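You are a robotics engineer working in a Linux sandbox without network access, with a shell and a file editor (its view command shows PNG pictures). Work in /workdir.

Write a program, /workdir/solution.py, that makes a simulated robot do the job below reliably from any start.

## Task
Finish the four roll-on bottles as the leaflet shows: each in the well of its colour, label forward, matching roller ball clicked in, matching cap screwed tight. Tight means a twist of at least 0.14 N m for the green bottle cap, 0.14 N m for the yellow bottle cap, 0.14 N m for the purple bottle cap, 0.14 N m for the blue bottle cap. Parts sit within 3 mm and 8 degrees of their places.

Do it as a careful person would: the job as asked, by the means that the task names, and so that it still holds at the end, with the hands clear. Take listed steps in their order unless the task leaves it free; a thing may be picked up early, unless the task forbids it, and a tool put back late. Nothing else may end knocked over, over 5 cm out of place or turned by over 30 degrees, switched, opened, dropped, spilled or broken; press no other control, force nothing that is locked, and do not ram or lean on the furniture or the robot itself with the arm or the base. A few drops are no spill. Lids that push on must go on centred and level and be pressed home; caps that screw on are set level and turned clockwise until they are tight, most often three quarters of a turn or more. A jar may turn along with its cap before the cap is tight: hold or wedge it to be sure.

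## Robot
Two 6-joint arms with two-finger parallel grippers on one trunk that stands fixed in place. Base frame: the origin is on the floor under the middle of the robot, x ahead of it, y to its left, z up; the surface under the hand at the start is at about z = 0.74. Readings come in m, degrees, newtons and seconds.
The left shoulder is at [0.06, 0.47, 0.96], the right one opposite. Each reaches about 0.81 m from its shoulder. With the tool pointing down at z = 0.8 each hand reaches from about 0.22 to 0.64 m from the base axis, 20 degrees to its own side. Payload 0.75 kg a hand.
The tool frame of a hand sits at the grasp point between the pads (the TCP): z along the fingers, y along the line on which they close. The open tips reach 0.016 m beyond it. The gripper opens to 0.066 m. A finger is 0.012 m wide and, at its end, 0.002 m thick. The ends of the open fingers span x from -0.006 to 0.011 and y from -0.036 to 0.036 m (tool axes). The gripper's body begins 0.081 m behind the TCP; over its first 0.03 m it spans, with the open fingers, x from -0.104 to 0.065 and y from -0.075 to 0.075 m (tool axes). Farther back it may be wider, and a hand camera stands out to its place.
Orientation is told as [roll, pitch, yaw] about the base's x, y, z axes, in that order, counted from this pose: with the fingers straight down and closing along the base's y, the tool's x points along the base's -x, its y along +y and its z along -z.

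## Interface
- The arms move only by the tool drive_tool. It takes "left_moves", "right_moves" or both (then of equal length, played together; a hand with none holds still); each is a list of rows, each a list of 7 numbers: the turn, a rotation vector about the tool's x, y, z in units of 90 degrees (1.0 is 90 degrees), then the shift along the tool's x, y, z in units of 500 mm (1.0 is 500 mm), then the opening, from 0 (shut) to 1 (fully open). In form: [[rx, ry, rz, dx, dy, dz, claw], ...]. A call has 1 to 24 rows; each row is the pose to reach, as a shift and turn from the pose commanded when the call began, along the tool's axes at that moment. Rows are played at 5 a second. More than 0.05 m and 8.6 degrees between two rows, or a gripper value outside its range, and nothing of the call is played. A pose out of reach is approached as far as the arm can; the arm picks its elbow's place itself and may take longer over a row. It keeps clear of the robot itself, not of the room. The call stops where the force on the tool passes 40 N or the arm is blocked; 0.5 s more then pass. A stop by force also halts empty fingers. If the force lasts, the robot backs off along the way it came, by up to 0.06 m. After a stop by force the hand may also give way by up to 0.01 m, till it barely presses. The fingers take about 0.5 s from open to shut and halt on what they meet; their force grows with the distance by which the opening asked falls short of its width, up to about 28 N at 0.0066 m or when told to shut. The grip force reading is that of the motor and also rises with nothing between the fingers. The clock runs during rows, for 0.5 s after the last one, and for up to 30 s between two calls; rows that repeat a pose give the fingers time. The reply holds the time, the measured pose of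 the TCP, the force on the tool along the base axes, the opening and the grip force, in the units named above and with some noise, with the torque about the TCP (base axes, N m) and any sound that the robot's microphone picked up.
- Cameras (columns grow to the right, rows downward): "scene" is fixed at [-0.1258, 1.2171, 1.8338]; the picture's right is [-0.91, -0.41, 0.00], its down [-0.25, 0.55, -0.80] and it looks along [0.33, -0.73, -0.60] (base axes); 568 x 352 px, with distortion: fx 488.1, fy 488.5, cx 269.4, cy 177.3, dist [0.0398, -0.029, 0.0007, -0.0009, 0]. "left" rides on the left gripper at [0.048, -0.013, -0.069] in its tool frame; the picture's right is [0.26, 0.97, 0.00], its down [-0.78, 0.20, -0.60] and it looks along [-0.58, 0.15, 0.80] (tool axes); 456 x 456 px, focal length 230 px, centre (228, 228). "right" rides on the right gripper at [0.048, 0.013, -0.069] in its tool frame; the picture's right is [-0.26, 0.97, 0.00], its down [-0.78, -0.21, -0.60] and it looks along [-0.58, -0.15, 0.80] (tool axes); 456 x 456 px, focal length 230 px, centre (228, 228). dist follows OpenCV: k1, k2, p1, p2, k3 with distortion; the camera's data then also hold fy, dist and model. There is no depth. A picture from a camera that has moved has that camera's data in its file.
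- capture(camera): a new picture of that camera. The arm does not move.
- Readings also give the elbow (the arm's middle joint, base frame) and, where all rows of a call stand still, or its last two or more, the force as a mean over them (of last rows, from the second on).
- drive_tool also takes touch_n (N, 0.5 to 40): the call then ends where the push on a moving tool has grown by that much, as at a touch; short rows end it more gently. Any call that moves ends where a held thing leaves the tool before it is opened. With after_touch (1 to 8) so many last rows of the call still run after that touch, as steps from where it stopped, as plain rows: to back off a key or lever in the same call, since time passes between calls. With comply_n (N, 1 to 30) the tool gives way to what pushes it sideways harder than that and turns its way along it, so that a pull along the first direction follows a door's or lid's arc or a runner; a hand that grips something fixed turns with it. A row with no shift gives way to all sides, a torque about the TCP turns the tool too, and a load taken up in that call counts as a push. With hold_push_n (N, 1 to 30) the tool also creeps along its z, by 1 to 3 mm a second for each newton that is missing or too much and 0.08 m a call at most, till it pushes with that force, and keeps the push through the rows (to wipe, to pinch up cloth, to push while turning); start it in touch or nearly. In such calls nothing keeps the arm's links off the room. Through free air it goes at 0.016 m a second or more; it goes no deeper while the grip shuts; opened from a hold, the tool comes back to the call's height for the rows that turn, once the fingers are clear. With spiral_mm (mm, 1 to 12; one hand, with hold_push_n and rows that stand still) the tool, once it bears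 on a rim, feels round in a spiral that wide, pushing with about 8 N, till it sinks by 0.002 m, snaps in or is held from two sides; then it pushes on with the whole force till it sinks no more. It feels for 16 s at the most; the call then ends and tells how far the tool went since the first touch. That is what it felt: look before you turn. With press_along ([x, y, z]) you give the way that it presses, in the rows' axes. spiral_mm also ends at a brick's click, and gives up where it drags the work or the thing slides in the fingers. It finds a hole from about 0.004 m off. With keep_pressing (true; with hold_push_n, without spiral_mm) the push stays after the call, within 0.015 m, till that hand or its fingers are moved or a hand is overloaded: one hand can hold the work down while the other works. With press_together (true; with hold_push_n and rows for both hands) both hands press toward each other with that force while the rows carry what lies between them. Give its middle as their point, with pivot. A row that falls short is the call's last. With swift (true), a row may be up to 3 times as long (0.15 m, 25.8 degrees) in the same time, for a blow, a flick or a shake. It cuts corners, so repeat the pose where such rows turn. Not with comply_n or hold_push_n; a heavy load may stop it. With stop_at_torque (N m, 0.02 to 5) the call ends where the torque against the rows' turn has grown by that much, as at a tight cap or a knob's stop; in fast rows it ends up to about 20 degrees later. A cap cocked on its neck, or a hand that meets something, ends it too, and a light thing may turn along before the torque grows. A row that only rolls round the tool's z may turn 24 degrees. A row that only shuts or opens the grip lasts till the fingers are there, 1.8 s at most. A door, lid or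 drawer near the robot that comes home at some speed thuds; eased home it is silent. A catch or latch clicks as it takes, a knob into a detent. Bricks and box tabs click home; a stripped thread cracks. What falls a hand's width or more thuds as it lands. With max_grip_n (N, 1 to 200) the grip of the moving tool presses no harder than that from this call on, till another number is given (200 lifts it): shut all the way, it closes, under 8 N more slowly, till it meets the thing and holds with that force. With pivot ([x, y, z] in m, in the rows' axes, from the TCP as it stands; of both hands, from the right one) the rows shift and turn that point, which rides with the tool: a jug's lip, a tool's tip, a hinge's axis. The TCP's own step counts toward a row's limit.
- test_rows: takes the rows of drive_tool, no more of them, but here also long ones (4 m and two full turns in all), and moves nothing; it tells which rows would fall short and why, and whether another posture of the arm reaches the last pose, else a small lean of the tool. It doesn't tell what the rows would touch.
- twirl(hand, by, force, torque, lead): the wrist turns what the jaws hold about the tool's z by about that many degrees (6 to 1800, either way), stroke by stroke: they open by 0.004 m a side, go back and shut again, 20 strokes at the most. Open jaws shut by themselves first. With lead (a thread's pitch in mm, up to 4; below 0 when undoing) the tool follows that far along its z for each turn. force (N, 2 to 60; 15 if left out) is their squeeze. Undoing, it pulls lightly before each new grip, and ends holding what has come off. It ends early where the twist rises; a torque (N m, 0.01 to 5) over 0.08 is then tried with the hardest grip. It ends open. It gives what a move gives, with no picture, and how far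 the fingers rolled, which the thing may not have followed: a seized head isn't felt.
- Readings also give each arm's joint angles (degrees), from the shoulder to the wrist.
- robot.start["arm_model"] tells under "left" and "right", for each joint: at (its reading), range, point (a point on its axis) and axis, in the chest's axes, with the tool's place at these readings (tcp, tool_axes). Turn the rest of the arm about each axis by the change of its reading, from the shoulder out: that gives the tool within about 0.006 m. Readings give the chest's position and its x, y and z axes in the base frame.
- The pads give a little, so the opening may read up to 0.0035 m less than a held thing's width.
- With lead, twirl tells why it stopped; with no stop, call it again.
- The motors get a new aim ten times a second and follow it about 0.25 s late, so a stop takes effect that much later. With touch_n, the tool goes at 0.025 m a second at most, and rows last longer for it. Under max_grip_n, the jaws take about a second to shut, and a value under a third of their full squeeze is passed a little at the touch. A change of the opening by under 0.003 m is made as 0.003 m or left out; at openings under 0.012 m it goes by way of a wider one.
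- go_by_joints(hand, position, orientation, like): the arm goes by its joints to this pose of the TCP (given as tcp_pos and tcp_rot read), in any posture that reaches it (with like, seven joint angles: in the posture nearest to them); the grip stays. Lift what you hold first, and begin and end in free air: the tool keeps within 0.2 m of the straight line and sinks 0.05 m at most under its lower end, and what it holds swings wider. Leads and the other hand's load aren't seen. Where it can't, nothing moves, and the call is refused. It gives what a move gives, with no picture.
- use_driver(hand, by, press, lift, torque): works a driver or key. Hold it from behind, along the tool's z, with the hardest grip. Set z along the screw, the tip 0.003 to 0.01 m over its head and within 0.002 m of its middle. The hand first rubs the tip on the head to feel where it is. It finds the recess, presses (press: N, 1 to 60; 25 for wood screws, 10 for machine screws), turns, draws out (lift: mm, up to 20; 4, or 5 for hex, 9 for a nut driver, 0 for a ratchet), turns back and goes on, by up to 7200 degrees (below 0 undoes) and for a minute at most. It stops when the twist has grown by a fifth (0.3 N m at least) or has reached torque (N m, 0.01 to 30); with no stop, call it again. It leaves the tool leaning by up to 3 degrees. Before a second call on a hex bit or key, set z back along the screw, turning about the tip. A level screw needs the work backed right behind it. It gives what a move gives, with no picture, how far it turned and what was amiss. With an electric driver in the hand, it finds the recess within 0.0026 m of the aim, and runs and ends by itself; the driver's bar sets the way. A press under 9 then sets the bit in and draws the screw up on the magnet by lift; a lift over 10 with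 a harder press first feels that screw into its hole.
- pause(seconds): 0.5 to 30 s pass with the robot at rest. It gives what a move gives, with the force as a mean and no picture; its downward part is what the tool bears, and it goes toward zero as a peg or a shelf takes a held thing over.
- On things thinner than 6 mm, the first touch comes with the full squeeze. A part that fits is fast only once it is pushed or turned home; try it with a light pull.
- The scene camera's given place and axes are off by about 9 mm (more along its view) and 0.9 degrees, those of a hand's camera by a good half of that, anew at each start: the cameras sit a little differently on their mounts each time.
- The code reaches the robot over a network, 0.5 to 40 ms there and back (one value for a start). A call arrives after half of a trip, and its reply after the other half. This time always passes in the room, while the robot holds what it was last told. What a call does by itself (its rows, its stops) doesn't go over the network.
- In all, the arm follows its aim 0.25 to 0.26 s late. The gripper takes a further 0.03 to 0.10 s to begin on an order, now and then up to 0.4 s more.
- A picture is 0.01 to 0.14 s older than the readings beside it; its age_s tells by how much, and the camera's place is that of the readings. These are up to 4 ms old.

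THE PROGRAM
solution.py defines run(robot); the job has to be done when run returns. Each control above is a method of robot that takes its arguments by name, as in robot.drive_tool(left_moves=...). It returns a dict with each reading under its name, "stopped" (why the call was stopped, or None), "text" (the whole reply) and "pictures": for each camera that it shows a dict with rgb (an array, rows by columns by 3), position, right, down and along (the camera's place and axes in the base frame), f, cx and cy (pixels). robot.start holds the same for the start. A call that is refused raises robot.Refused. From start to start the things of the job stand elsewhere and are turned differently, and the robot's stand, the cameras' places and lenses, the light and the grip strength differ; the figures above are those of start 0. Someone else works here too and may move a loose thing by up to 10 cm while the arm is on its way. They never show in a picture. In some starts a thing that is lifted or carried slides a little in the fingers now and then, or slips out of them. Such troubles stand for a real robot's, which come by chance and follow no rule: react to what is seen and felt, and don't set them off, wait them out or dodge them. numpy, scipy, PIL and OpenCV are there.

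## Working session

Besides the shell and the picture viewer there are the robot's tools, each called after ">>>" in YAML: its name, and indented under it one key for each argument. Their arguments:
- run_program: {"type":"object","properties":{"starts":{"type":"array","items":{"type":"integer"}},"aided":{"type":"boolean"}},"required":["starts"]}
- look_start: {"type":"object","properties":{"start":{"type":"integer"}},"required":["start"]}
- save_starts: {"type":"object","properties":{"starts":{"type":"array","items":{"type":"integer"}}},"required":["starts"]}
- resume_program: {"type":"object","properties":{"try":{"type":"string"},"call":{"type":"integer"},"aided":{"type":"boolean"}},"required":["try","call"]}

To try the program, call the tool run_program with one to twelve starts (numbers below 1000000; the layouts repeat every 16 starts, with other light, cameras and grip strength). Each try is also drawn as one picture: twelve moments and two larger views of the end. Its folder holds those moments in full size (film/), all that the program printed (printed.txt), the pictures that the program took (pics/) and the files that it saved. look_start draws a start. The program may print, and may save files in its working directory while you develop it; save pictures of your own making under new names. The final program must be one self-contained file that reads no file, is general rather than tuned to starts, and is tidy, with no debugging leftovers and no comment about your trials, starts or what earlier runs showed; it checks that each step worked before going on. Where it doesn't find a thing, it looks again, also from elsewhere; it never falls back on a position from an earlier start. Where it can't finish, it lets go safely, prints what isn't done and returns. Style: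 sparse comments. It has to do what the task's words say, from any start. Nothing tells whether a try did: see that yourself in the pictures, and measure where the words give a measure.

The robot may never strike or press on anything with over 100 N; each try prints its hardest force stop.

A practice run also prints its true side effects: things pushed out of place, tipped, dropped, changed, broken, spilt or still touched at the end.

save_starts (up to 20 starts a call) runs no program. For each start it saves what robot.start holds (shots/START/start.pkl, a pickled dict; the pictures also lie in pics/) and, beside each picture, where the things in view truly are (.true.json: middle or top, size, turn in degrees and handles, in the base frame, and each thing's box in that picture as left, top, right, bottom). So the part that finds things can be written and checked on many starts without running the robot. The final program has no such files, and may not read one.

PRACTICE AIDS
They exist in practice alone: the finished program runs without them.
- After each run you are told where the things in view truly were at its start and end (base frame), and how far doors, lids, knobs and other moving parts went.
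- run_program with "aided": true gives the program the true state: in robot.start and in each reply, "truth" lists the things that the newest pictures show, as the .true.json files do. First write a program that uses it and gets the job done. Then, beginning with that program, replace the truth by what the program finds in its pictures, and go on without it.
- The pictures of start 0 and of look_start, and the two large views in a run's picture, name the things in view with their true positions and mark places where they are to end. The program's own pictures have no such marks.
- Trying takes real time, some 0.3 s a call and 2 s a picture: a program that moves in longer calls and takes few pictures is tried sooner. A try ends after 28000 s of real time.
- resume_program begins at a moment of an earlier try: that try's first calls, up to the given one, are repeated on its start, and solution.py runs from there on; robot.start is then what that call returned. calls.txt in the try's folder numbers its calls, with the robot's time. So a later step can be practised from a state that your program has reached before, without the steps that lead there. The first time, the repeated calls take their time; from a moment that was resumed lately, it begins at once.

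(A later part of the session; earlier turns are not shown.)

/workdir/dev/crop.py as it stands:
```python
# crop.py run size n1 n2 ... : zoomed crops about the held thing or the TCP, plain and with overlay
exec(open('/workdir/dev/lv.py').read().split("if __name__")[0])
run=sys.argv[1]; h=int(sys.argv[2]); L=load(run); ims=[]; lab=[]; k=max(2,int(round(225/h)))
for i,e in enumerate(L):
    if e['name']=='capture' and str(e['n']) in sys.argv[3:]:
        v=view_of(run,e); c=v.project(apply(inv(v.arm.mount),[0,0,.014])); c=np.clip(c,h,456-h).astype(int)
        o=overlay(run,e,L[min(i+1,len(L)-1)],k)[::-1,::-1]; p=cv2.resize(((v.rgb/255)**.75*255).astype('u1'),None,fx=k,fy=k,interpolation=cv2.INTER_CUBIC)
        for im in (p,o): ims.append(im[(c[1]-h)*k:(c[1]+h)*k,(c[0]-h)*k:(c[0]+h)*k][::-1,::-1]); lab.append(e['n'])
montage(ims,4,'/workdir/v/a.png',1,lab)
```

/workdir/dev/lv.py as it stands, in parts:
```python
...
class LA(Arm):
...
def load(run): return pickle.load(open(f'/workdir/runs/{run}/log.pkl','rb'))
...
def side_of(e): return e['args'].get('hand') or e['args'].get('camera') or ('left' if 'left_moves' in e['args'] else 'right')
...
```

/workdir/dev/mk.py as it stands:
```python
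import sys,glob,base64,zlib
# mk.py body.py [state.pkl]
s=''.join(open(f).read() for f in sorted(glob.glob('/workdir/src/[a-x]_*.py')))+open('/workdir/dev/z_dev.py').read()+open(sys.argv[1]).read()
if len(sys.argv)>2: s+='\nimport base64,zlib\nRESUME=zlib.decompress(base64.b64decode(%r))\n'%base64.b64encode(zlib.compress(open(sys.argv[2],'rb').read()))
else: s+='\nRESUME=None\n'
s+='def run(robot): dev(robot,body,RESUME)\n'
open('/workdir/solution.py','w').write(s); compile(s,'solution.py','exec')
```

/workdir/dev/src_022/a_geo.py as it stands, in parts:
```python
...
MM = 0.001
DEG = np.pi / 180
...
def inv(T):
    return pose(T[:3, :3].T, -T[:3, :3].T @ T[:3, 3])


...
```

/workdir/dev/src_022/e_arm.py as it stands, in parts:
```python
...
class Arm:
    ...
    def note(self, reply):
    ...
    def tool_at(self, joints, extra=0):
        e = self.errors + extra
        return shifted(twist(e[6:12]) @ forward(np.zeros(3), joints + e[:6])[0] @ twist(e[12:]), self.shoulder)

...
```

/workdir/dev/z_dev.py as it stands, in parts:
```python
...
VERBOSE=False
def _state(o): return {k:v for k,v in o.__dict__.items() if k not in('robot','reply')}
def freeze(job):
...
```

>>> run_program:
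  starts: [52,53,54]
  aided: true

```text
start 52: the program ran to its end; ended at 71 s after 48 calls; force stops 0; side effects: none; picture: runs/023_start52/film.png
truly, at the start (base frame, m): bottle rack middle [0.441, 0.044, 0.756], turned -89.0 degrees; green roll-on bottle middle [0.543, 0.237, 0.777], turned -94.0 degrees; yellow roll-on bottle middle [0.524, 0.148, 0.777], turned 178.0 degrees; purple roll-on bottle middle [0.426, 0.211, 0.777], turned -79.0 degrees; blue roll-on bottle middle [0.442, 0.306, 0.777], turned -58.0 degrees; green roller ball insert middle [0.358, 0.253, 0.748], turned 155.0 degrees; green bottle cap middle [0.503, -0.119, 0.752], turned 161.0 degrees; yellow roller ball insert middle [0.492, -0.164, 0.749], turned 96.0 degrees; yellow bottle cap middle [0.309, 0.197, 0.752], turned -56.0 degrees; purple roller ball insert middle [0.446, -0.188, 0.749], turned -93.0 degrees; purple bottle cap middle [0.342, -0.155, 0.752], turned -100.0 degrees; blue roller ball insert middle [0.349, 0.044, 0.748], turned -103.0 degrees; blue bottle cap middle [0.582, -0.133, 0.752], turned -180.0 degrees; roller holder middle [0.575, 0.06, 0.746], turned -90.0 degrees; warmer chimney middle [0.34, -0.32, 0.767], turned -90.0 degrees; brass collar middle [0.435, -0.285, 0.747], turned -90.0 degrees
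truly, at the end (base frame, m): bottle rack middle [0.441, 0.044, 0.756], turned -89.0 degrees; green roll-on bottle middle [0.543, 0.237, 0.777], turned -94.0 degrees; yellow roll-on bottle middle [0.524, 0.148, 0.777], turned 178.0 degrees; purple roll-on bottle middle [0.426, 0.211, 0.777], turned -79.0 degrees; blue roll-on bottle middle [0.442, 0.306, 0.777], turned -58.0 degrees; green roller ball insert middle [0.358, 0.253, 0.748], turned 155.0 degrees; green bottle cap middle [0.503, -0.119, 0.752], turned 161.0 degrees; yellow roller ball insert middle [0.492, -0.164, 0.749], turned 96.0 degrees; yellow bottle cap middle [0.309, 0.197, 0.752], turned -56.0 degrees; purple roller ball insert middle [0.446, -0.188, 0.749], turned -93.0 degrees; purple bottle cap middle [0.342, -0.155, 0.752], turned -100.0 degrees; blue roller ball insert middle [0.349, 0.044, 0.748], turned -103.0 degrees; blue bottle cap middle [0.582, -0.133, 0.752], turned -180.0 degrees; tea light middle [0.33, -0.41, 0.748], turned -90.0 degrees; warmer chimney middle [0.34, -0.32, 0.767], turned -90.0 degrees; warmer base middle [0.45, -0.39, 0.747], turned -90.0 degrees
=find_all 48 Traceback (most recent call last):
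  File "solution.py", line 1985, in dev
    s.job=job; body(job)
               ~~~~^^^^^
  File "solution.py", line 2026, in body
    print('undone',[str(t) for t in job.work()])
                                    ~~~~~~~~^^
  File "solution.py", line 1931, in work
    if self.attempt(self.find_all, tries=2):
       ~~~~~~~~~~~~^^^^^^^^^^^^^^^^^^^^^^^^
  File "solution.py", line 1921, in attempt
    step(*things)
    ~~~~^^^^^^^^^
  File "solution.py", line 2014, in g
    if not(name=='set_on' and a[0].kind=='cap'): mark(job,name+' '+' '.join(map(str,a)))
                                                 ~~~~^^^^^^^^^^^^^^^^^^^^^^^^^^^^^^^^^^^
  File "solution.py", line 1978, in mark
    pickle.dump(dict(freeze(job),n=s.n),open('state_%d.pkl'%s.n,'wb'))
    ~~~~~~~~~~~^^^^^^^^^^^^^^^^^^^^^^^^^^^^^^^^^^^^^^^^^^^^^^^^^^^^^^^
AttributeError: Can't get local object 'body.<locals>.wrap_.<locals>.follow'

start 53: the program ran to its end; ended at 70 s after 48 calls; force stops 0; side effects: none; picture: runs/023_start53/film.png
truly, at the start (base frame, m): bottle rack middle [0.495, 0.09, 0.756], turned -88.0 degrees; green roll-on bottle middle [0.459, 0.316, 0.777], turned 93.0 degrees; yellow roll-on bottle middle [0.58, -0.056, 0.777], turned 129.0 degrees; purple roll-on bottle middle [0.595, 0.289, 0.777], turned -162.0 degrees; blue roll-on bottle middle [0.379, 0.209, 0.777], turned 48.0 degrees; green roller ball insert middle [0.324, 0.207, 0.748], turned 127.0 degrees; green bottle cap middle [0.41, -0.061, 0.752], turned -71.0 degrees; yellow roller ball insert middle [0.536, 0.268, 0.749], turned 158.0 degrees; yellow bottle cap middle [0.33, 0.141, 0.752], turned 10.0 degrees; purple roller ball insert middle [0.402, 0.308, 0.749], turned -22.0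 degrees; purple bottle cap middle [0.572, 0.062, 0.752], turned -162.0 degrees; blue roller ball insert middle [0.498, 0.378, 0.748], turned -148.0 degrees; blue bottle cap middle [0.375, 0.029, 0.752], turned -176.0 degrees; warmer chimney middle [0.39, -0.27, 0.767], turned -90.0 degrees; brass collar middle [0.485, -0.235, 0.747], turned -90.0 degrees; roller holder middle [0.625, 0.11, 0.746], turned -90.0 degrees
truly, at the end (base frame, m): bottle rack middle [0.495, 0.09, 0.756], turned -88.0 degrees; green roll-on bottle middle [0.459, 0.316, 0.777], turned 93.0 degrees; yellow roll-on bottle middle [0.58, -0.056, 0.777], turned 129.0 degrees; purple roll-on bottle middle [0.595, 0.289, 0.777], turned -162.0 degrees; blue roll-on bottle middle [0.379, 0.209, 0.777], turned 48.0 degrees; green roller ball insert middle [0.324, 0.207, 0.748], turned 127.0 degrees; green bottle cap middle [0.41, -0.061, 0.752], turned -71.0 degrees; yellow roller ball insert middle [0.536, 0.268, 0.749], turned 158.0 degrees; yellow bottle cap middle [0.33, 0.141, 0.752], turned 10.0 degrees; purple roller ball insert middle [0.402, 0.308, 0.749], turned -22.0 degrees; purple bottle cap middle [0.572, 0.062, 0.752], turned -162.0 degrees; blue roller ball insert middle [0.498, 0.378, 0.748], turned -148.0 degrees; blue bottle cap middle [0.375, 0.029, 0.752], turned -176.0 degrees; tea light middle [0.38, -0.36, 0.748], turned -90.0 degrees; warmer chimney middle [0.39, -0.27, 0.767], turned -90.0 degrees; warmer base middle [0.5, -0.34, 0.747], turned -90.0 degrees
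=find_all 48 Traceback (most recent call last):
  File "solution.py", line 1985, in dev
    s.job=job; body(job)
               ~~~~^^^^^
  File "solution.py", line 2026, in body
    print('undone',[str(t) for t in job.work()])
                                    ~~~~~~~~^^
  File "solution.py", line 1931, in work
    if self.attempt(self.find_all, tries=2):
       ~~~~~~~~~~~~^^^^^^^^^^^^^^^^^^^^^^^^
  File "solution.py", line 1921, in attempt
    step(*things)
    ~~~~^^^^^^^^^
  File "solution.py", line 2014, in g
    if not(name=='set_on' and a[0].kind=='cap'): mark(job,name+' '+' '.join(map(str,a)))
                                                 ~~~~^^^^^^^^^^^^^^^^^^^^^^^^^^^^^^^^^^^
  File "solution.py", line 1978, in mark
    pickle.dump(dict(freeze(job),n=s.n),open('state_%d.pkl'%s.n,'wb'))
    ~~~~~~~~~~~^^^^^^^^^^^^^^^^^^^^^^^^^^^^^^^^^^^^^^^^^^^^^^^^^^^^^^^
AttributeError: Can't get local object 'body.<locals>.wrap_.<locals>.follow'

start 54: the program ran to its end; ended at 70 s after 48 calls; force stops 0; side effects: none; picture: runs/023_start54/film.png
truly, at the start (base frame, m): bottle rack middle [0.455, 0.042, 0.756], turned 0.0 degrees; green roll-on bottle middle [0.528, 0.167, 0.777], turned -11.0 degrees; yellow roll-on bottle middle [0.534, 0.221, 0.777], turned 144.0 degrees; purple roll-on bottle middle [0.407, 0.148, 0.777], turned 34.0 degrees; blue roll-on bottle middle [0.392, 0.201, 0.777], turned 84.0 degrees; green roller ball insert middle [0.507, -0.127, 0.748], turned 51.0 degrees; green bottle cap middle [0.347, -0.159, 0.752], turned -136.0 degrees; yellow roller ball insert middle [0.546, -0.075, 0.749], turned 19.0 degrees; yellow bottle cap middle [0.461, -0.048, 0.752], turned -131.0 degrees; purple roller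 ball insert middle [0.59, -0.151, 0.749], turned -63.0 degrees; purple bottle cap middle [0.41, -0.273, 0.752], turned 148.0 degrees; blue roller ball insert middle [0.358, -0.255, 0.748], turned -76.0 degrees; blue bottle cap middle [0.51, -0.242, 0.752], turned 172.0 degrees; warmer chimney middle [0.39, -0.37, 0.767], turned -90.0 degrees; brass collar middle [0.485, -0.335, 0.747], turned -90.0 degrees; roller holder middle [0.625, 0.01, 0.746], turned -90.0 degrees
truly, at the end (base frame, m): bottle rack middle [0.455, 0.042, 0.756], turned 0.0 degrees; green roll-on bottle middle [0.528, 0.167, 0.777], turned -11.0 degrees; yellow roll-on bottle middle [0.534, 0.221, 0.777], turned 144.0 degrees; purple roll-on bottle middle [0.407, 0.148, 0.777], turned 34.0 degrees; blue roll-on bottle middle [0.392, 0.201, 0.777], turned 84.0 degrees; green roller ball insert middle [0.507, -0.127, 0.748], turned 51.0 degrees; green bottle cap middle [0.347, -0.159, 0.752], turned -136.0 degrees; yellow roller ball insert middle [0.546, -0.075, 0.749], turned 19.0 degrees; yellow bottle cap middle [0.461, -0.048, 0.752], turned -131.0 degrees; purple roller ball insert middle [0.59, -0.151, 0.749], turned -63.0 degrees; purple bottle cap middle [0.41, -0.273, 0.752], turned 148.0 degrees; blue roller ball insert middle [0.358, -0.255, 0.748], turned -76.0 degrees; blue bottle cap middle [0.51, -0.242, 0.752], turned 172.0 degrees; warmer chimney middle [0.39, -0.37, 0.767], turned -90.0 degrees; tea light middle [0.38, -0.46, 0.748], turned -90.0 degrees; warmer base middle [0.5, -0.44, 0.747], turned -90.0 degrees
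=find_all 48 Traceback (most recent call last):
  File "solution.py", line 1985, in dev
    s.job=job; body(job)
               ~~~~^^^^^
  File "solution.py", line 2026, in body
    print('undone',[str(t) for t in job.work()])
                                    ~~~~~~~~^^
  File "solution.py", line 1931, in work
    if self.attempt(self.find_all, tries=2):
       ~~~~~~~~~~~~^^^^^^^^^^^^^^^^^^^^^^^^
  File "solution.py", line 1921, in attempt
    step(*things)
    ~~~~^^^^^^^^^
  File "solution.py", line 2014, in g
    if not(name=='set_on' and a[0].kind=='cap'): mark(job,name+' '+' '.join(map(str,a)))
                                                 ~~~~^^^^^^^^^^^^^^^^^^^^^^^^^^^^^^^^^^^
  File "solution.py", line 1978, in mark
    pickle.dump(dict(freeze(job),n=s.n),open('state_%d.pkl'%s.n,'wb'))
    ~~~~~~~~~~~^^^^^^^^^^^^^^^^^^^^^^^^^^^^^^^^^^^^^^^^^^^^^^^^^^^^^^^
AttributeError: Can't get local object 'body.<locals>.wrap_.<locals>.follow'
```

```bash
cd /workdir && sed -i "s/def _state(o): return {k:v for k,v in o.__dict__.items() if k not in('robot','reply')}/def _state(o): return {k:v for k,v in o.__dict__.items() if k not in('robot','reply') and not callable(v)}/" dev/z_dev.py && python3 dev/mk.py dev/b10.py
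```

```text
(no output)
```

>>> run_program:
  starts: [52,53,54]
  aided: true

```text
start 52: the program ran to its end; ended at 1377 s after 893 calls; force stops 0; side effects: none; picture: runs/024_start52/film.png
truly, at the start (base frame, m): bottle rack middle [0.441, 0.044, 0.756], turned -89.0 degrees; green roll-on bottle middle [0.543, 0.237, 0.777], turned -94.0 degrees; yellow roll-on bottle middle [0.524, 0.148, 0.777], turned 178.0 degrees; purple roll-on bottle middle [0.426, 0.211, 0.777], turned -79.0 degrees; blue roll-on bottle middle [0.442, 0.306, 0.777], turned -58.0 degrees; green roller ball insert middle [0.358, 0.253, 0.748], turned 155.0 degrees; green bottle cap middle [0.503, -0.119, 0.752], turned 161.0 degrees; yellow roller ball insert middle [0.492, -0.164, 0.749], turned 96.0 degrees; yellow bottle cap middle [0.309, 0.197, 0.752], turned -56.0 degrees; purple roller ball insert middle [0.446, -0.188, 0.749], turned -93.0 degrees; purple bottle cap middle [0.342, -0.155, 0.752], turned -100.0 degrees; blue roller ball insert middle [0.349, 0.044, 0.748], turned -103.0 degrees; blue bottle cap middle [0.582, -0.133, 0.752], turned -180.0 degrees; roller holder middle [0.575, 0.06, 0.746], turned -90.0 degrees; warmer chimney middle [0.34, -0.32, 0.767], turned -90.0 degrees; brass collar middle [0.435, -0.285, 0.747], turned -90.0 degrees
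truly, at the end (base frame, m): bottle rack middle [0.441, 0.044, 0.756], turned -89.0 degrees; green roll-on bottle middle [0.445, 0.127, 0.787], turned -89.0 degrees; yellow roll-on bottle middle [0.446, 0.072, 0.787], turned -89.0 degrees; purple roll-on bottle middle [0.447, 0.017, 0.787], turned -89.0 degrees; blue roll-on bottle middle [0.448, -0.023, 0.792], turned -89.0 degrees; green roller ball insert middle [0.358, 0.253, 0.748], turned 155.0 degrees; green bottle cap middle [0.503, -0.119, 0.752], turned 161.0 degrees; yellow bottle cap middle [0.446, 0.072, 0.825], turned -161.0 degrees; purple roller ball insert middle [0.417, -0.039, 0.781], turned -131.0 degrees; purple bottle cap middle [0.342, -0.155, 0.752], turned -100.0 degrees; blue roller ball insert middle [0.349, 0.044, 0.748], turned -103.0 degrees; blue bottle cap middle [0.582, -0.133, 0.752], turned -180.0 degrees; tea light middle [0.33, -0.41, 0.748], turned -90.0 degrees; warmer chimney middle [0.34, -0.32, 0.767], turned -90.0 degrees; warmer base middle [0.45, -0.39, 0.747], turned -90.0 degrees; brass collar middle [0.435, -0.285, 0.747], turned -90.0 degrees
w bottle 152..154 loose [523. 148. 768.] tilt 0 true (array([524., 149., 777.]), 0)> =yb 181 =pb 209 
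DROP blue bottle way #219 at [446. -43.] h 79 the blue bottle slipped out of the fingers
<find blue bottle 224..260 lost [446. -41. 845.] tilt 0 true (array([448., -23., 792.]), 42)> the blue bottle cannot be found
<find blue bottle 263..299 lost [446. -41. 845.] tilt 0 true (array([448., -23., 792.]), 42)> the blue bottle cannot be found
<find green bottle 302..335 lost [445. 124. 848.] tilt 0 true (array([445., 127., 787.]), 0)> the green bottle cannot be found
<find green bottle 338..372 lost [445. 124. 848.] tilt 0 true (array([445., 127., 787.]), 0)> the green bottle cannot be found
<find green bottle 375..409 lost [445. 124. 848.] tilt 0 true (array([445., 127., 787.]), 0)> the green bottle cannot be found
<find blue bottle 412..447 lost [446. -41. 845.] tilt 0 true (array([448., -23., 792.]), 42)> the blue bottle cannot be found
<find blue bottle 450..486 lost [446. -41. 845.] tilt 0 true (array([448., -23., 792.]), 42)> the blue bottle cannot be found
<find blue bottle 489..525 lost [446. -41. 845.] tilt 0 true (array([448., -23., 792.]), 42)> the blue bottle cannot be found
[#539 in row 20 (right hand): the held thing left the tool; the comm] the yellow roller slipped out of the fingers
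<find yellow roller 540..543 loose [245. -77. 749.] tilt 95 true (array([246., -77., 749.]), 95)> 
DROP yellow roller lift #552 at [246. -78.] h 20 the yellow roller slipped out of the fingers
<find yellow roller 554..556 loose [246. -77. 749.] tilt 95 true (array([247., -78., 749.]), 95)> =yr 579 
DROP purple roller way #590 at [424. -45.] h 123 the purple roller slipped out of the fingers
<find purple roller 595..631 lost [425. -43. 874.] tilt 61 true (array([417., -39., 781.]), 95)> the purple roller cannot be found
<find purple roller 634..670 lost [425. -43. 874.] tilt 61 true (array([417., -39., 781.]), 95)> the purple roller cannot be found
<find purple roller 673..709 lost [425. -43. 874.] tilt 61 true (array([417., -39., 781.]), 95)> the purple roller cannot be found
<find purple roller 712..748 lost [425. -43. 874.] tilt 61 true (array([417., -39., 781.]), 95)> the purple roller cannot be found
<find purple roller 751..787 lost [425. -43. 874.] tilt 61 true (array([417., -39., 781.]), 95)> the purple roller cannot be found
=yc 892 undone ['green bottle', 'blue bottle', 'green roller', 'purple roller', 'blue roller', 'green cap', 'purple cap', 'blue cap']

start 53: the program ran to its end; ended at 1745 s after 1107 calls; force stops 0; side effects: ro cap3 on the floor; picture: runs/024_start53/film.png
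truly, at the start (base frame, m): bottle rack middle [0.495, 0.09, 0.756], turned -88.0 degrees; green roll-on bottle middle [0.459, 0.316, 0.777], turned 93.0 degrees; yellow roll-on bottle middle [0.58, -0.056, 0.777], turned 129.0 degrees; purple roll-on bottle middle [0.595, 0.289, 0.777], turned -162.0 degrees; blue roll-on bottle middle [0.379, 0.209, 0.777], turned 48.0 degrees; green roller ball insert middle [0.324, 0.207, 0.748], turned 127.0 degrees; green bottle cap middle [0.41, -0.061, 0.752], turned -71.0 degrees; yellow roller ball insert middle [0.536, 0.268, 0.749], turned 158.0 degrees; yellow bottle cap middle [0.33, 0.141, 0.752], turned 10.0 degrees; purple roller ball insert middle [0.402, 0.308, 0.749], turned -22.0 degrees; purple bottle cap middle [0.572, 0.062, 0.752], turned -162.0 degrees; blue roller ball insert middle [0.498, 0.378, 0.748], turned -148.0 degrees; blue bottle cap middle [0.375, 0.029, 0.752], turned -176.0 degrees; warmer chimney middle [0.39, -0.27, 0.767], turned -90.0 degrees; brass collar middle [0.485, -0.235, 0.747], turned -90.0 degrees; roller holder middle [0.625, 0.11, 0.746], turned -90.0 degrees
truly, at the end (base frame, m): bottle rack middle [0.495, 0.09, 0.756], turned -87.0 degrees; green roll-on bottle middle [0.497, 0.173, 0.787], turned -88.0 degrees; yellow roll-on bottle middle [0.499, 0.118, 0.787], turned -88.0 degrees; purple roll-on bottle middle [0.501, 0.063, 0.787], turned -88.0 degrees; green roller ball insert middle [0.115, 0.111, 0.054], turned 133.0 degrees; green bottle cap middle [0.41, -0.061, 0.752], turned -71.0 degrees; yellow bottle cap middle [0.499, 0.118, 0.825], turned 177.0 degrees; blue bottle cap middle [0.358, -0.246, 0.013], turned -150.0 degrees; tea light middle [0.38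, -0.36, 0.748], turned -90.0 degrees; warmer chimney middle [0.39, -0.27, 0.767], turned -90.0 degrees; warmer base middle [0.5, -0.34, 0.747], turned -90.0 degrees; brass collar middle [0.485, -0.235, 0.747], turned -90.0 degrees; melting cup lid middle [0.615, -0.36, 0.755], turned -90.0 degrees
 90)> the yellow bottle has turned in the fingers
the yellow bottle does not go onto its seat
=yb 265 =pb 295 
DROP blue bottle lift #303 at [378. 207.] h 18 =bb 328 <find green roller 331..364 lost [323. 204. 749.] tilt 95 true (array([115., 111.,  54.]), 95)> the green roller cannot be found
<find green roller 367..401 lost [323. 204. 749.] tilt 95 true (array([115., 111.,  54.]), 95)> the green roller cannot be found
<find green roller 404..438 lost [323. 204. 749.] tilt 95 true (array([115., 111.,  54.]), 95)> the green roller cannot be found

DROP yellow roller lift #450 at [534. 265.] h 29 the yellow roller slipped out of the fingers
<find yellow roller 452..454 loose [535. 264. 749.] tilt 95 true (array([535., 267., 749.]), 95)> =yr 494 
DROP purple roller way #505 at [401. 303.] h 137 the purple roller slipped out of the fingers
<find purple roller 510..512 loose [434. 259. 749.] tilt 95 true (array([434., 262., 749.]), 95)> =pr 549 
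DROP blue roller way #560 at [515. 161.] h 112 the blue roller slipped out of the fingers
<find blue roller 565..567 loose [560. 217. 749.] tilt 95 true (array([561., 220., 749.]), 95)> =br 607 <find green roller 607..640 lost [323. 204. 749.] tilt 95 true (array([115., 111.,  54.]), 95)> the green roller cannot be found
<find green roller 643..677 lost [323. 204. 749.] tilt 95 true (array([115., 111.,  54.]), 95)> the green roller cannot be found
<find green roller 680..714 lost [323. 204. 749.] tilt 95 true (array([115., 111.,  54.]), 95)> the green roller cannot be found
<find yellow cap 719..723 loose [341. 199. 752.] tilt 90 true (array([341., 202., 753.]), 90)> =yc 797 =pc 874 <find blue cap 876..876 loose [342.  40. 752.] tilt 90 true (array([345.,  42., 753.]), 90)> 
DROP blue cap way #887 at [449.  68.] h 144 the blue cap slipped out of the fingers
<find blue cap 892..931 lost [449.  69. 906.] tilt 44 true (array([ 358., -246.,   13.]), 90)> the blue cap cannot be found
<find blue cap 934..974 lost [449.  69. 906.] tilt 44 true (array([ 358., -246.,   13.]), 90)> the blue cap cannot be found
<find blue cap 977..1017 lost [449.  69. 906.] tilt 44 true (array([ 358., -246.,   13.]), 90)> the blue cap cannot be found
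<find blue cap 1020..1060 lost [449.  69. 906.] tilt 44 true (array([ 358., -246.,   13.]), 90)> the blue cap cannot be found
<find blue cap 1063..1103 lost [449.  69. 906.] tilt 44 true (array([ 358., -246.,   13.]), 90)> the blue cap cannot be found
undone ['green roller', 'green cap', 'blue cap']

start 54: the program ran to its end; ended at 977 s after 590 calls; force stops 2, the hardest at 46 N; side effects: none; picture: runs/024_start54/film.png
truly, at the start (base frame, m): bottle rack middle [0.455, 0.042, 0.756], turned 0.0 degrees; green roll-on bottle middle [0.528, 0.167, 0.777], turned -11.0 degrees; yellow roll-on bottle middle [0.534, 0.221, 0.777], turned 144.0 degrees; purple roll-on bottle middle [0.407, 0.148, 0.777], turned 34.0 degrees; blue roll-on bottle middle [0.392, 0.201, 0.777], turned 84.0 degrees; green roller ball insert middle [0.507, -0.127, 0.748], turned 51.0 degrees; green bottle cap middle [0.347, -0.159, 0.752], turned -136.0 degrees; yellow roller ball insert middle [0.546, -0.075, 0.749], turned 19.0 degrees; yellow bottle cap middle [0.461, -0.048, 0.752], turned -131.0 degrees; purple roller ball insert middle [0.59, -0.151, 0.749], turned -63.0 degrees; purple bottle cap middle [0.41, -0.273, 0.752], turned 148.0 degrees; blue roller ball insert middle [0.358, -0.255, 0.748], turned -76.0 degrees; blue bottle cap middle [0.51, -0.242, 0.752], turned 172.0 degrees; warmer chimney middle [0.39, -0.37, 0.767], turned -90.0 degrees; brass collar middle [0.485, -0.335, 0.747], turned -90.0 degrees; roller holder middle [0.625, 0.01, 0.746], turned -90.0 degrees
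truly, at the end (base frame, m): bottle rack middle [0.457, 0.036, 0.756], turned 2.0 degrees; green roll-on bottle middle [0.374, 0.039, 0.787], turned 1.0 degrees; yellow roll-on bottle middle [0.429, 0.041, 0.787], turned 1.0 degrees; purple roll-on bottle middle [0.484, 0.043, 0.787], turned 2.0 degrees; blue roll-on bottle middle [0.409, 0.09, 0.755], turned 91.0 degrees; green bottle cap middle [0.374, 0.039, 0.825], turned -169.0 degrees; yellow bottle cap middle [0.429, 0.041, 0.826], turned -100.0 degrees; purple bottle cap middle [0.484, 0.043, 0.825], turned -81.0 degrees; blue roller ball insert middle [0.358, -0.255, 0.748], turned -76.0 degrees; blue bottle cap middle [0.51, -0.242, 0.752], turned 172.0 degrees; warmer chimney middle [0.39, -0.37, 0.767], turned -90.0 degrees; tea light middle [0.38, -0.46, 0.748], turned -90.0 degrees; warmer base middle [0.5, -0.44, 0.747], turned -90.0 degrees; brass collar middle [0.485, -0.335, 0.747], turned -90.0 degrees; melting cup middle [0.59, -0.365, 0.762], turned -90.0 degrees; melting cup lid middle [0.615, -0.46, 0.755], turned -90.0 degrees
=find_all 48 =make_room 48 =gb 73 
DROP yellow bottle way #86 at [537. 222.] h 73 the yellow bottle slipped out of the fingers
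<find yellow bottle 91..95 loose [537. 221. 768.] tilt 0 true (array([534., 221., 777.]), 0)> =yb 127 =pb 155 
DROP blue bottle way #175 at [484. 120.] h 107 the blue bottle slipped out of the fingers
<find blue bottle 180..182 loose [414.  97. 755.] tilt 90 true (array([402.,  96., 755.]), 90)> [#190 in row 1 (left hand): the force on the tool passed its limit a] stopped in row 1 (left hand): the force on the tool passed its limit at 46 N (the readings are from after the stop); the commanded pose is now the measured one
[#201 in row 3 (left hand): the force on the tool passed its limit a] stopped in row 3 (left hand): the force on the tool passed its limit at 40 N (the readings are from after the stop); the commanded pose is now the measured one
no way to reach the blue bottle
no way to reach the blue bottle
no way to reach the blue bottle
<find green roller 218..218 loose [ 457. -105.  749.] tilt 95 true (array([ 454., -104.,  749.]), 95)> the green roller has moved
=gr 250 =yr 291 =pr 316 
DROP green cap lift #328 at [ 350. -161.] h 25 the green cap slipped out of the fingers
<find green cap 330..332 loose [ 312. -198.  752.] tilt 90 true (array([ 308., -197.,  753.]), 90)> =gc 408 =yc 497 =pc 589 undone ['blue bottle', 'blue roller', 'blue cap']
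```

```bash
cd /workdir && head -c 900 runs/024_start52/printed.txt; echo; head -c 900 runs/024_start53/printed.txt; echo; python3 dev/lv.py 024_start52 533 541; python3 dev/lv.py 024_start54 180 203
```

```text
=find_all 48 =make_room 48 
DROP green bottle way #58 at [445. 124.] h 80 the green bottle slipped out of the fingers
<find green bottle 63..96 lost [445. 124. 848.] tilt 0 true (array([445., 127., 787.]), 0)> the green bottle cannot be found
<find green bottle 99..133 lost [445. 124. 848.] tilt 0 true (array([445., 127., 787.]), 0)> the green bottle cannot be found

DROP yellow bottle way #147 at [524. 148.] h 73 the yellow bottle slipped out of the fingers
<find yellow bottle 152..154 loose [523. 148. 768.] tilt 0 true (array([524., 149., 777.]), 0)> =yb 181 =pb 209 
DROP blue bottle way #219 at [446. -43.] h 79 the blue bottle slipped out of the fingers
<find blue bottle 224..260 lost [446. -41. 845.] tilt 0 true (array([448., -23., 792.]), 42)> the blue bottle cannot be found
<find blue bottle 263..299 lost [446. -41. 845.] tilt 0 true (array([448., -23., 792.]), 42)> the blue bottle
=find_all 48 =make_room 63 =gb 95 
DROP yellow bottle way #108 at [408.  50.] h 62 the yellow bottle slipped out of the fingers
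<find yellow bottle 110..119 loose [370.  13. 755.] tilt 90 true (array([368.,   9., 755.]), 90)> <find yellow bottle 140..144 loose [347. 139. 755.] tilt 90 true (array([350., 150., 755.]), 90)> the yellow bottle slipped out of the fingers
<find yellow bottle 152..156 loose [368. 128. 755.] tilt 90 true (array([374., 137., 755.]), 90)> the yellow bottle has turned in the fingers
the yellow bottle does not go onto its seat
=yb 265 =pb 295 
DROP blue bottle lift #303 at [378. 207.] h 18 =bb 328 <find green roller 331..364 lost [323. 204. 749.] tilt 95 true (array([115., 111.,  54.]), 95)> the green roller cannot be found
<find green roller 367..401 lost [323. 204. 749.] tilt 95 true (array([115., 111.,  54.]), 95)> the green roller cannot be found
<find green rol
533 LOOK right click_in/insert/fetch/take/look
534 r click_in/insert/fetch/take/move 3 t785 p [ 489.4 -163.8   23.9] err [-1.5 -0.8 -1. ] 0.3 F [-0.5  0.5  2.1] Tz 0.03 w30.1 g0 
535 r click_in/insert/fetch/take/move 2 t786 p [ 494.1 -161.2   18.1] err [3.1 1.8 1.2] 0.3 F [-5.3 -3.2  2. ] Tz 0.05 w30.1 g0 
536 r click_in/insert/fetch/take/open_to 1 t787 p [ 495.4 -160.5   18.1] err [4.4 2.5 1.3] 0.6 F [-1.1 -0.8  1.5] Tz -0.03 w14.2 g33 
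537 r click_in/insert/fetch/take/move 4 t788 p [ 494.1 -162.    56.9] err [3.2 1.  0. ] 0.3 F [ 4.1  2.6 -2.6] Tz 0.07 w14.2 g33 
538 LOOK right click_in/insert/fetch/take/look
539 r click_in/insert/fetch/put_down/travel 20 t793 p [336.  -39.   57.8] err [ 0.  -0.3 -0. ] 0.2 F [0.1 0.3 1.7] Tz 0.01 w0.0 g26 stopped in row 20 (right hand): the held thing left the tool; the commanded pose is now the measured one
540 r click_in/insert/fetch/put_down/travel 0 t794 p [335.9 -39.4  57.9] err [ 0.2 -0.2  0. ] 0.2 F [-2.8 -2.8  1.1] Tz -0.05 w0.0 g26 
541 r t/fetch/find/find/look_at/travel/regain_step 0 t795 p [336.  -39.3  57.9] err [ 0.2 -0.1  0.1] 0.1 F [ 0.1 -0.3  0.1] Tz 0.01 w0.0 g26 
180 l recover/move 3 t296 p [495.8 105.4 160.2] err [-0.2  0.1  0.4] 0.3 F [ 0.6 -0.5 -3. ] Tz 0.01 w34.0 g0 
181 l set_on/insert/fetch/find/find/look_at/travel 5 t298 p [482.6 155.5 125.4] err [-0.   1.2 -0.6] 0.3 F [ 0.2 -0.2  1. ] Tz 0.01 w66.0 g0 
182 LOOK left set_on/insert/fetch/find/find/look_at/look
183 l set_on/insert/fetch/take/travel 16 t302 p [407.1 103.6  76.8] err [-1.2 -0.5 -0.3] 0.3 F [ 0.5 -0.7  2.3] Tz 0.00 w66.0 g0 
184 LOOK left set_on/insert/fetch/take/look
185 l set_on/insert/fetch/take/move 3 t303 p [407.2 104.2  50.2] err [-0.8  0.5  0.7] 0.3 F [ 0.7 -1.5  2. ] Tz 0.02 w43.0 g0 
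186 LOOK left set_on/insert/fetch/take/look
187 l set_on/insert/fetch/take/move 3 t305 p [408.8 100.4  44.8] err [ 0.7 -3.3  9.3] 1.0 F [-4.3  1.8 15.1] Tz -0.01 w42.2 g0 
188 l set_on/insert/fetch/take/move 3 t306 p [409.4  98.5  44.3] err [ 1.3 -5.2 16.8] 1.5 F [-9.7 10.9 27.1] Tz -0.09 w41.8 g0 
189 l set_on/insert/fetch/take/open_to 1 t311 p [413.5  97.3  45.5] err [ 5.4 -6.4 18. ] 2.1 F [-6.9  7.8 28.2] Tz -0.14 w20.9 g33 
190 l set_on/insert/fetch/take/open_to 3 t312 p [414.4  99.   45.6] err [ 6.3 -4.7 18.1] 1.9 F [ 1.8 -1.9 -1.3] Tz 0.03 w33.1 g0 stopped in row 1 (left hand): the force on the tool passed its limit at 46 N (the readings are from after the stop); the commanded pose is now the measured one
191 r set_on/insert/fetch/take/open_to 0 t314 p [ 267.4 -450.2  277.9] err [-2.6 -0.1 -1.9] 0.4 F [ 0.4  0.6 -0.5] Tz 0.00 w66.0 g0 
192 l recover/relax/move 2 t314 p [413.8  98.7  45.7] err [-0.7 -0.5  0.4] 0.4 F [ 0.9 -2.6 -0.6] Tz -0.03 w43.4 g0 
193 l recover/open_to 3 t316 p [414.5 100.3  45.5] err [0.  1.1 0.2] 0.5 F [-0.5  0.3 -0.7] Tz -0.06 w52.2 g0 
194 l recover/move 7 t318 p [414.5  99.5  95.6] err [-0.1 -0.7  0.3] 0.1 F [ 1.7 -1.3 -3.7] Tz -0.03 w52.6 g0 
195 l set_on/insert/fetch/take/travel/regain_step 0 t319 p [414.7  99.3  96.2] err [ 0.1 -0.9  0.9] 0.1 F [ 2.9 -2.3 -2.1] Tz 0.01 w52.6 g0 
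196 l set_on/insert/fetch/take/travel 3 t320 p [408.6 104.2  77.6] err [0.5 0.5 0.4] 0.3 F [ 0.7 -0.5  0.9] Tz 0.00 w65.5 g0 
197 LOOK left set_on/insert/fetch/take/look
198 l set_on/insert/fetch/take/move 3 t322 p [414.8  97.   50.1] err [ 0.2 -0.8  0.6] 0.1 F [-4.7  5.9  2.5] Tz 0.01 w43.4 g0 
199 LOOK left set_on/insert/fetch/take/look
200 l set_on/insert/fetch/take/move 3 t323 p [417.   98.   45.3] err [2.4 0.2 9.8] 0.6 F [-5.8  7.3 18. ] Tz -0.21 w41.8 g0 
201 l set_on/insert/fetch/take/move 3 t324 p [418.2  97.5  45.8] err [ 3.6 -0.2 18.3] 1.3 F [-4.1  4.5  8.1] Tz -0.27 w41.9 g0 stopped in row 3 (left hand): the force on the tool passed its limit at 40 N (the readings are from after the stop); the commanded pose is now the measured one
202 r set_on/insert/fetch/take/move 0 t326 p [ 267.3 -450.2  277.8] err [-2.7 -0.1 -2. ] 0.5 F [ 0.1 -0.8 -0.3] Tz 0.02 w66.0 g0 
203 l recover/relax/move 2 t326 p [418.   98.2  46. ] err [0.  0.9 0.3] 0.2 F [-3.3  3.3  4.2] Tz -0.15 w42.2 g0 
```

```bash
cd /workdir && python3 dev/lv.py 024_start54 182 199 p && cp v/a.png v/b.png && python3 dev/crop.py 024_start52 75 533 538
```

```text
(no output)
```

View /workdir/v/b.png

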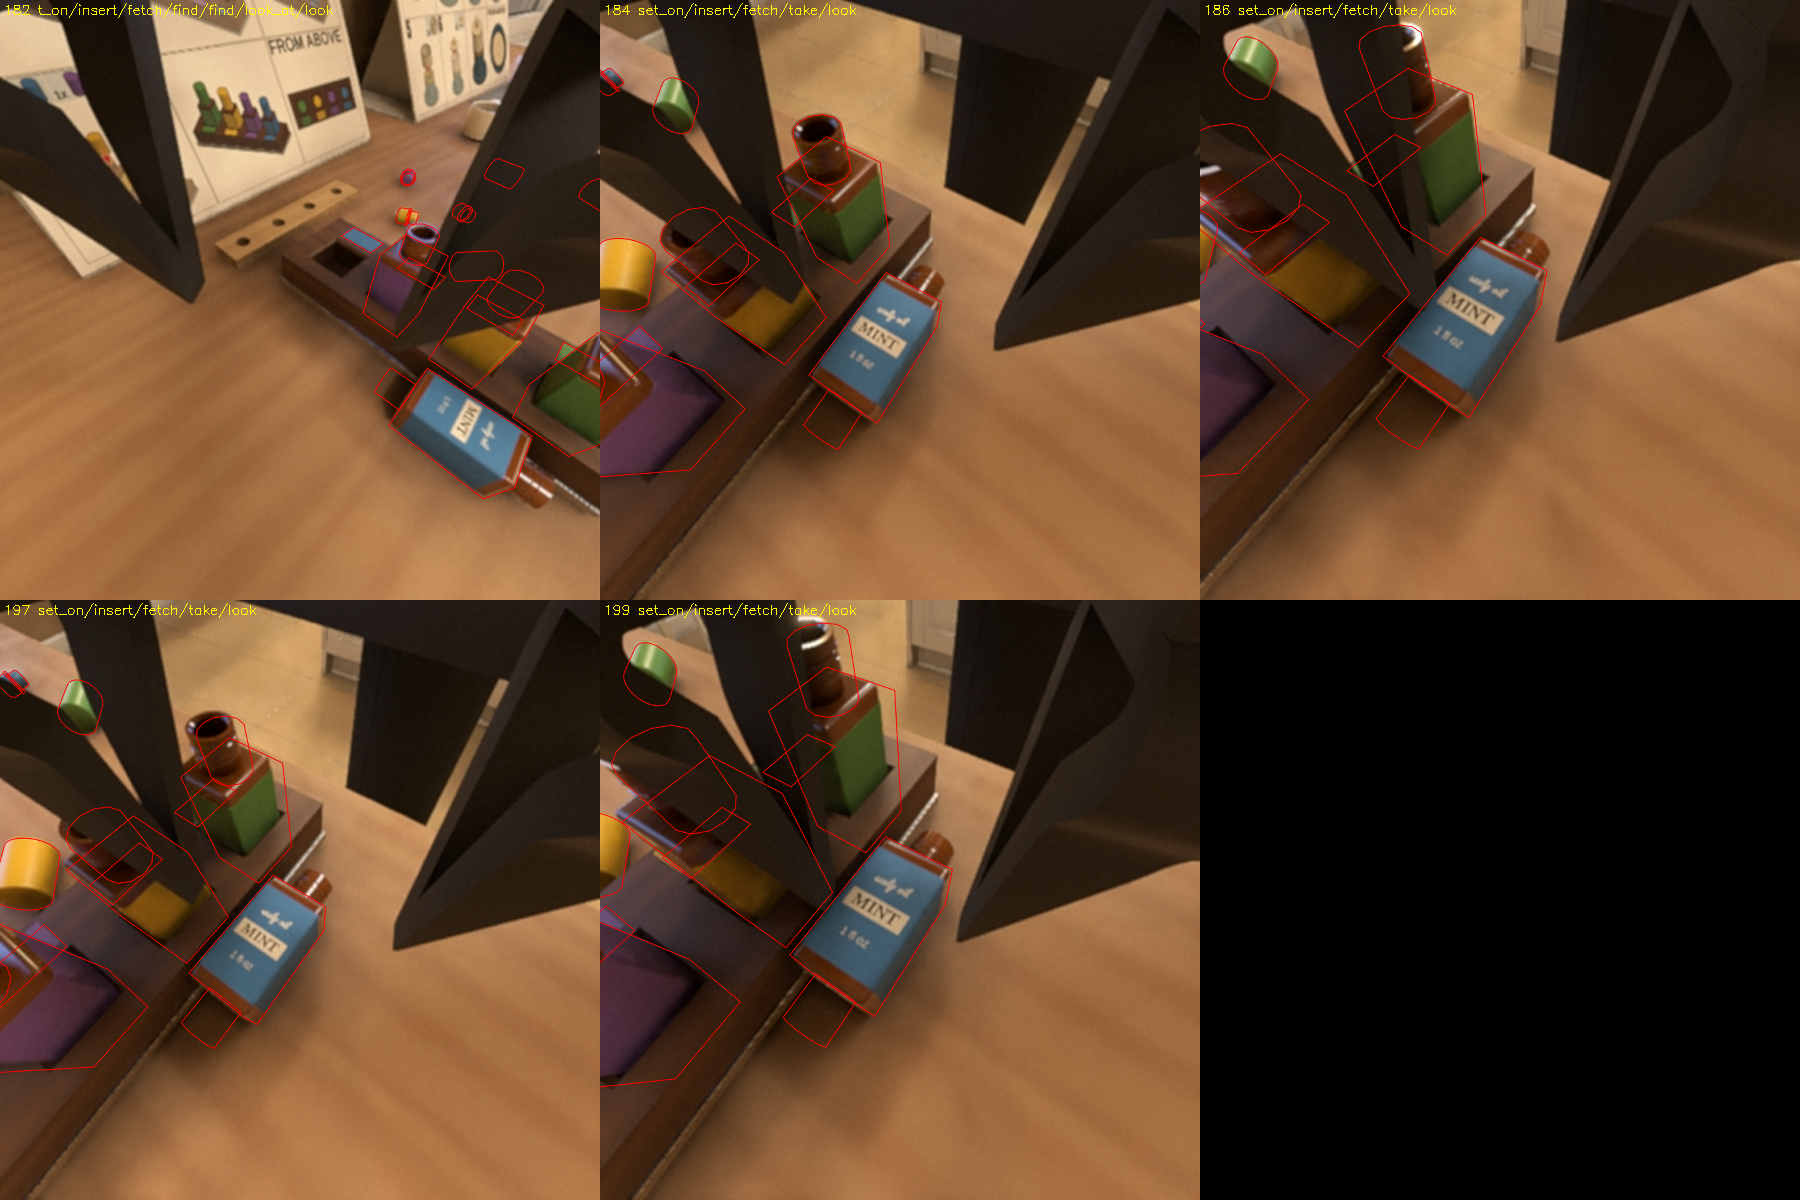

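View /workdir/v/a.png

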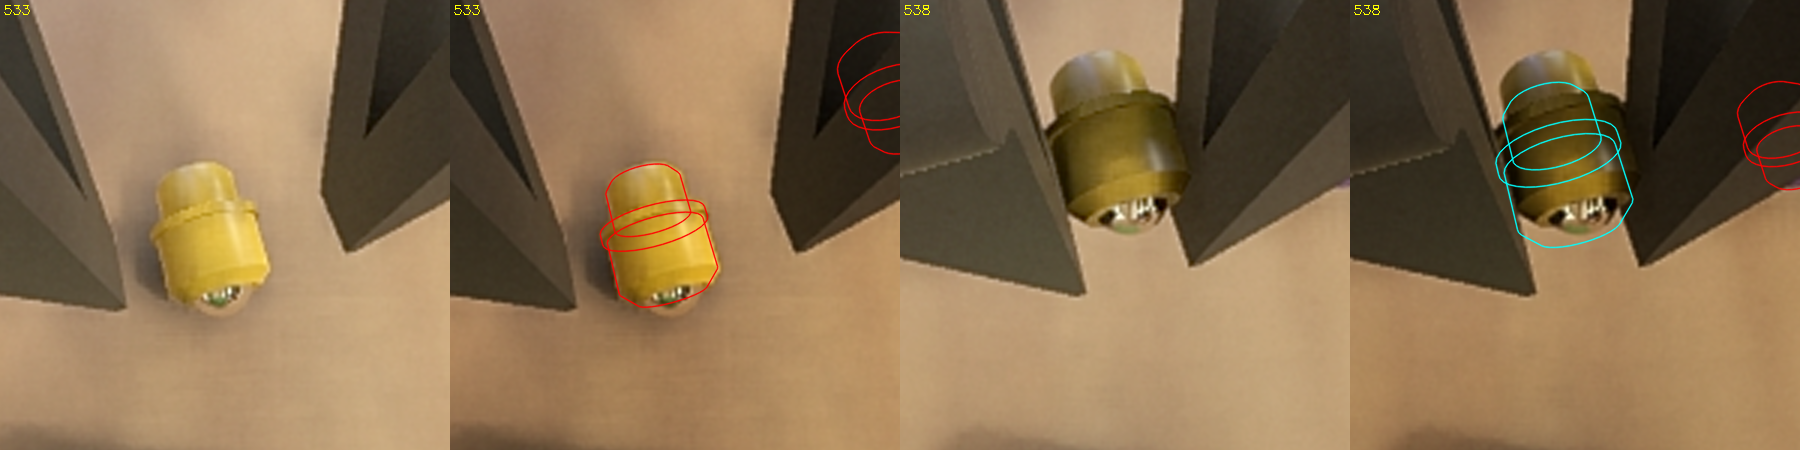

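```bash
cd /workdir && python3 dev/lv.py 024_start52 529 536; cat > dev/t64.py <<'E'
exec(open('/workdir/dev/lv.py').read().split("if __name__")[0])
rows=[]
for d in sorted(glob.glob('/workdir/runs/01[6-9]_*')+glob.glob('/workdir/runs/02[014]_*')):
    run=os.path.basename(d)
    if not os.path.exists(d+'/log.pkl'): continue
    L=load(run)
    for i,e in enumerate(L):
        st=[x.split(':')[0] for x in e['stack']]
        if 'take' in st and 'open_to' in st and e['args'].get('max_grip_n')==200:
            s=side_of(e); out=[]
            for j in (-4,-2,-1,0):
                x=L[i+j]
                if x['name']!='drive_tool': out.append([9,9,9]); continue
                A=LA(s,x['arms'][s]); A.note(x['reply']); G=A.tool_at(A.goal); out.append((inv(G)@A.tool)[:3,3]/MM)
            rows.append((run,e['n'],L[i+1]['arms'][s]['held'],np.array(out),A.width/MM,A.joints/DEG,L[i-1]['arms'][s]['way'],L[i-2]['arms'][s]['way'],L[i-1]['arms'][s]['trim']/DEG))
E=np.array([r[3] for r in rows]); np.set_printoptions(precision=1,suppress=True,linewidth=200)
print(len(rows)); 
for j in range(4): print(j,'rms',np.sqrt((E[:,j]**2).mean(0)),'p99',np.percentile(abs(E[:,j]),99,0))
for r in sorted(rows,key=lambda r:-abs(r[3][3][0]))[:12]: print(r[0],r[1],r[2],r[3][:,0],r[3][3],'w%.1f'%r[4],r[6],r[7],r[8])
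E
python3 dev/t64.py
```

```text
529 l lick_in/insert/fetch/take/travel/park/travel 7 t779 p [270.1 447.4 281.3] err [ 0.3 -2.4  1.3] 0.2 F [ 0.5 -1.1 -3. ] Tz 0.00 w65.9 g0 
530 r click_in/insert/fetch/take/travel 15 t782 p [ 489.9 -161.3   68.1] err [-0.7  1.4  1.3] 0.2 F [-4.8 -3.2  0. ] Tz 0.06 w65.9 g0 
531 LOOK right click_in/insert/fetch/take/look
532 r click_in/insert/fetch/take/move 3 t784 p [ 489.6 -163.6   38.1] err [-1.4 -0.5 -0.7] 0.3 F [-0.8 -0.6  1.8] Tz -0.03 w30.1 g0 
533 LOOK right click_in/insert/fetch/take/look
534 r click_in/insert/fetch/take/move 3 t785 p [ 489.4 -163.8   23.9] err [-1.5 -0.8 -1. ] 0.3 F [-0.5  0.5  2.1] Tz 0.03 w30.1 g0 
535 r click_in/insert/fetch/take/move 2 t786 p [ 494.1 -161.2   18.1] err [3.1 1.8 1.2] 0.3 F [-5.3 -3.2  2. ] Tz 0.05 w30.1 g0 
536 r click_in/insert/fetch/take/open_to 1 t787 p [ 495.4 -160.5   18.1] err [4.4 2.5 1.3] 0.6 F [-1.1 -0.8  1.5] Tz -0.03 w14.2 g33 
399
0 rms [2.9 1.7 2.9] p99 [11.7  6.5 10.7]
1 rms [4.8 3.6 2.1] p99 [21.2 15.6  8.7]
2 rms [5.6 4.1 3.1] p99 [24.9 18.2 13.2]
3 rms [5.6 4.4 3.1] p99 [25.5 18.7 13.5]
016_start35 865 None [-12.2 -27.6 -32.  -32. ] [-32.  -16.2 -10.1] w0.0 [-1. -1.  1.  1. -1. -1.] [-1.  1. -1.  1. -1. -1.] [-1. -3.  3.  3. -3. -3.]
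016_start35 656 None [11.4 20.9 26.2 27.3] [ 27.3  17.1 -16.1] w0.0 [-1. -1.  1.  1. -1. -1.] [-1.  1. -1.  1. -1. -1.] [-0.8 -3.   3.   2.7 -3.  -2.3]
016_start35 874 None [-13.  -28.7 -27.9 -26.3] [-26.3 -18.2  -6.2] w0.0 [-1.  1. -1.  1. -1. -1.] [-1.  1. -1.  1. -1. -1.] [-1.2 -3.   3.   3.  -3.  -3. ]
016_start35 832 None [ -8.8 -19.3 -26.2 -25.5] [-25.5 -12.  -10.6] w0.0 [-1. -1.  1.  1. -1. -1.] [-1.  1. -1.  1. -1. -1.] [-0.8 -3.   3.   3.  -3.  -2.6]
016_start35 841 None [-10.2 -21.2 -24.8 -25.4] [-25.4 -13.9  -8.4] w0.0 [-1.  1. -1.  1. -1. -1.] [-1.  1. -1.  1. -1. -1.] [-0.8 -3.   3.   3.  -3.  -2.7]
016_start35 850 None [-13.6 -23.7 -24.9 -24.4] [-24.4 -14.4  -9.8] w0.0 [-1.  1. -1.  1. -1. -1.] [-1.  1. -1.  1. -1. -1.] [-0.9 -3.   3.   3.  -3.  -2.8]
016_start35 823 None [-13.2 -19.9 -24.2 -24.4] [-24.4 -14.7  -9.6] w0.0 [-1.  1. -1.  1. -1. -1.] [-1.  1. -1.  1. -1. -1.] [-0.8 -3.   3.   3.  -3.  -2.7]
016_start35 600 None [ 7.1 14.9 20.  23.1] [ 23.1  18.3 -11.5] w0.0 [-1.  1. -1.  1. -1. -1.] [-1.  1. -1.  1. -1. -1.] [-0.6 -3.   3.   2.9 -3.  -2.1]
016_start35 768 None [-11.7 -16.5 -23.4 -22.6] [-22.6 -18.8 -15. ] w0.0 [-1. -1.  1.  1. -1. -1.] [-1.  1. -1.  1. -1. -1.] [-1.  -3.   3.   2.9 -3.  -2.5]
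016_start35 638 None [ 9.4 22.2 23.3 22.2] [ 22.2  18.1 -10.4] w0.0 [-1.  1. -1.  1. -1. -1.] [-1.  1. -1.  1. -1. -1.] [-0.7 -3.   3.   2.7 -3.  -2.2]
016_start35 665 None [10.6 20.3 22.2 22.1] [ 22.1  16.9 -11.7] w0.0 [-1.  1. -1.  1. -1. -1.] [-1.  1. -1.  1. -1. -1.] [-0.8 -3.   3.   2.7 -3.  -2.1]
016_start35 574 None [ 7.9 12.4 18.6 21.8] [ 21.8  18.  -12.3] w0.0 [-1.  1. -1.  1. -1. -1.] [-1.  1. -1.  1. -1. -1.] [-0.6 -3.   3.   3.  -3.  -2.1]
```

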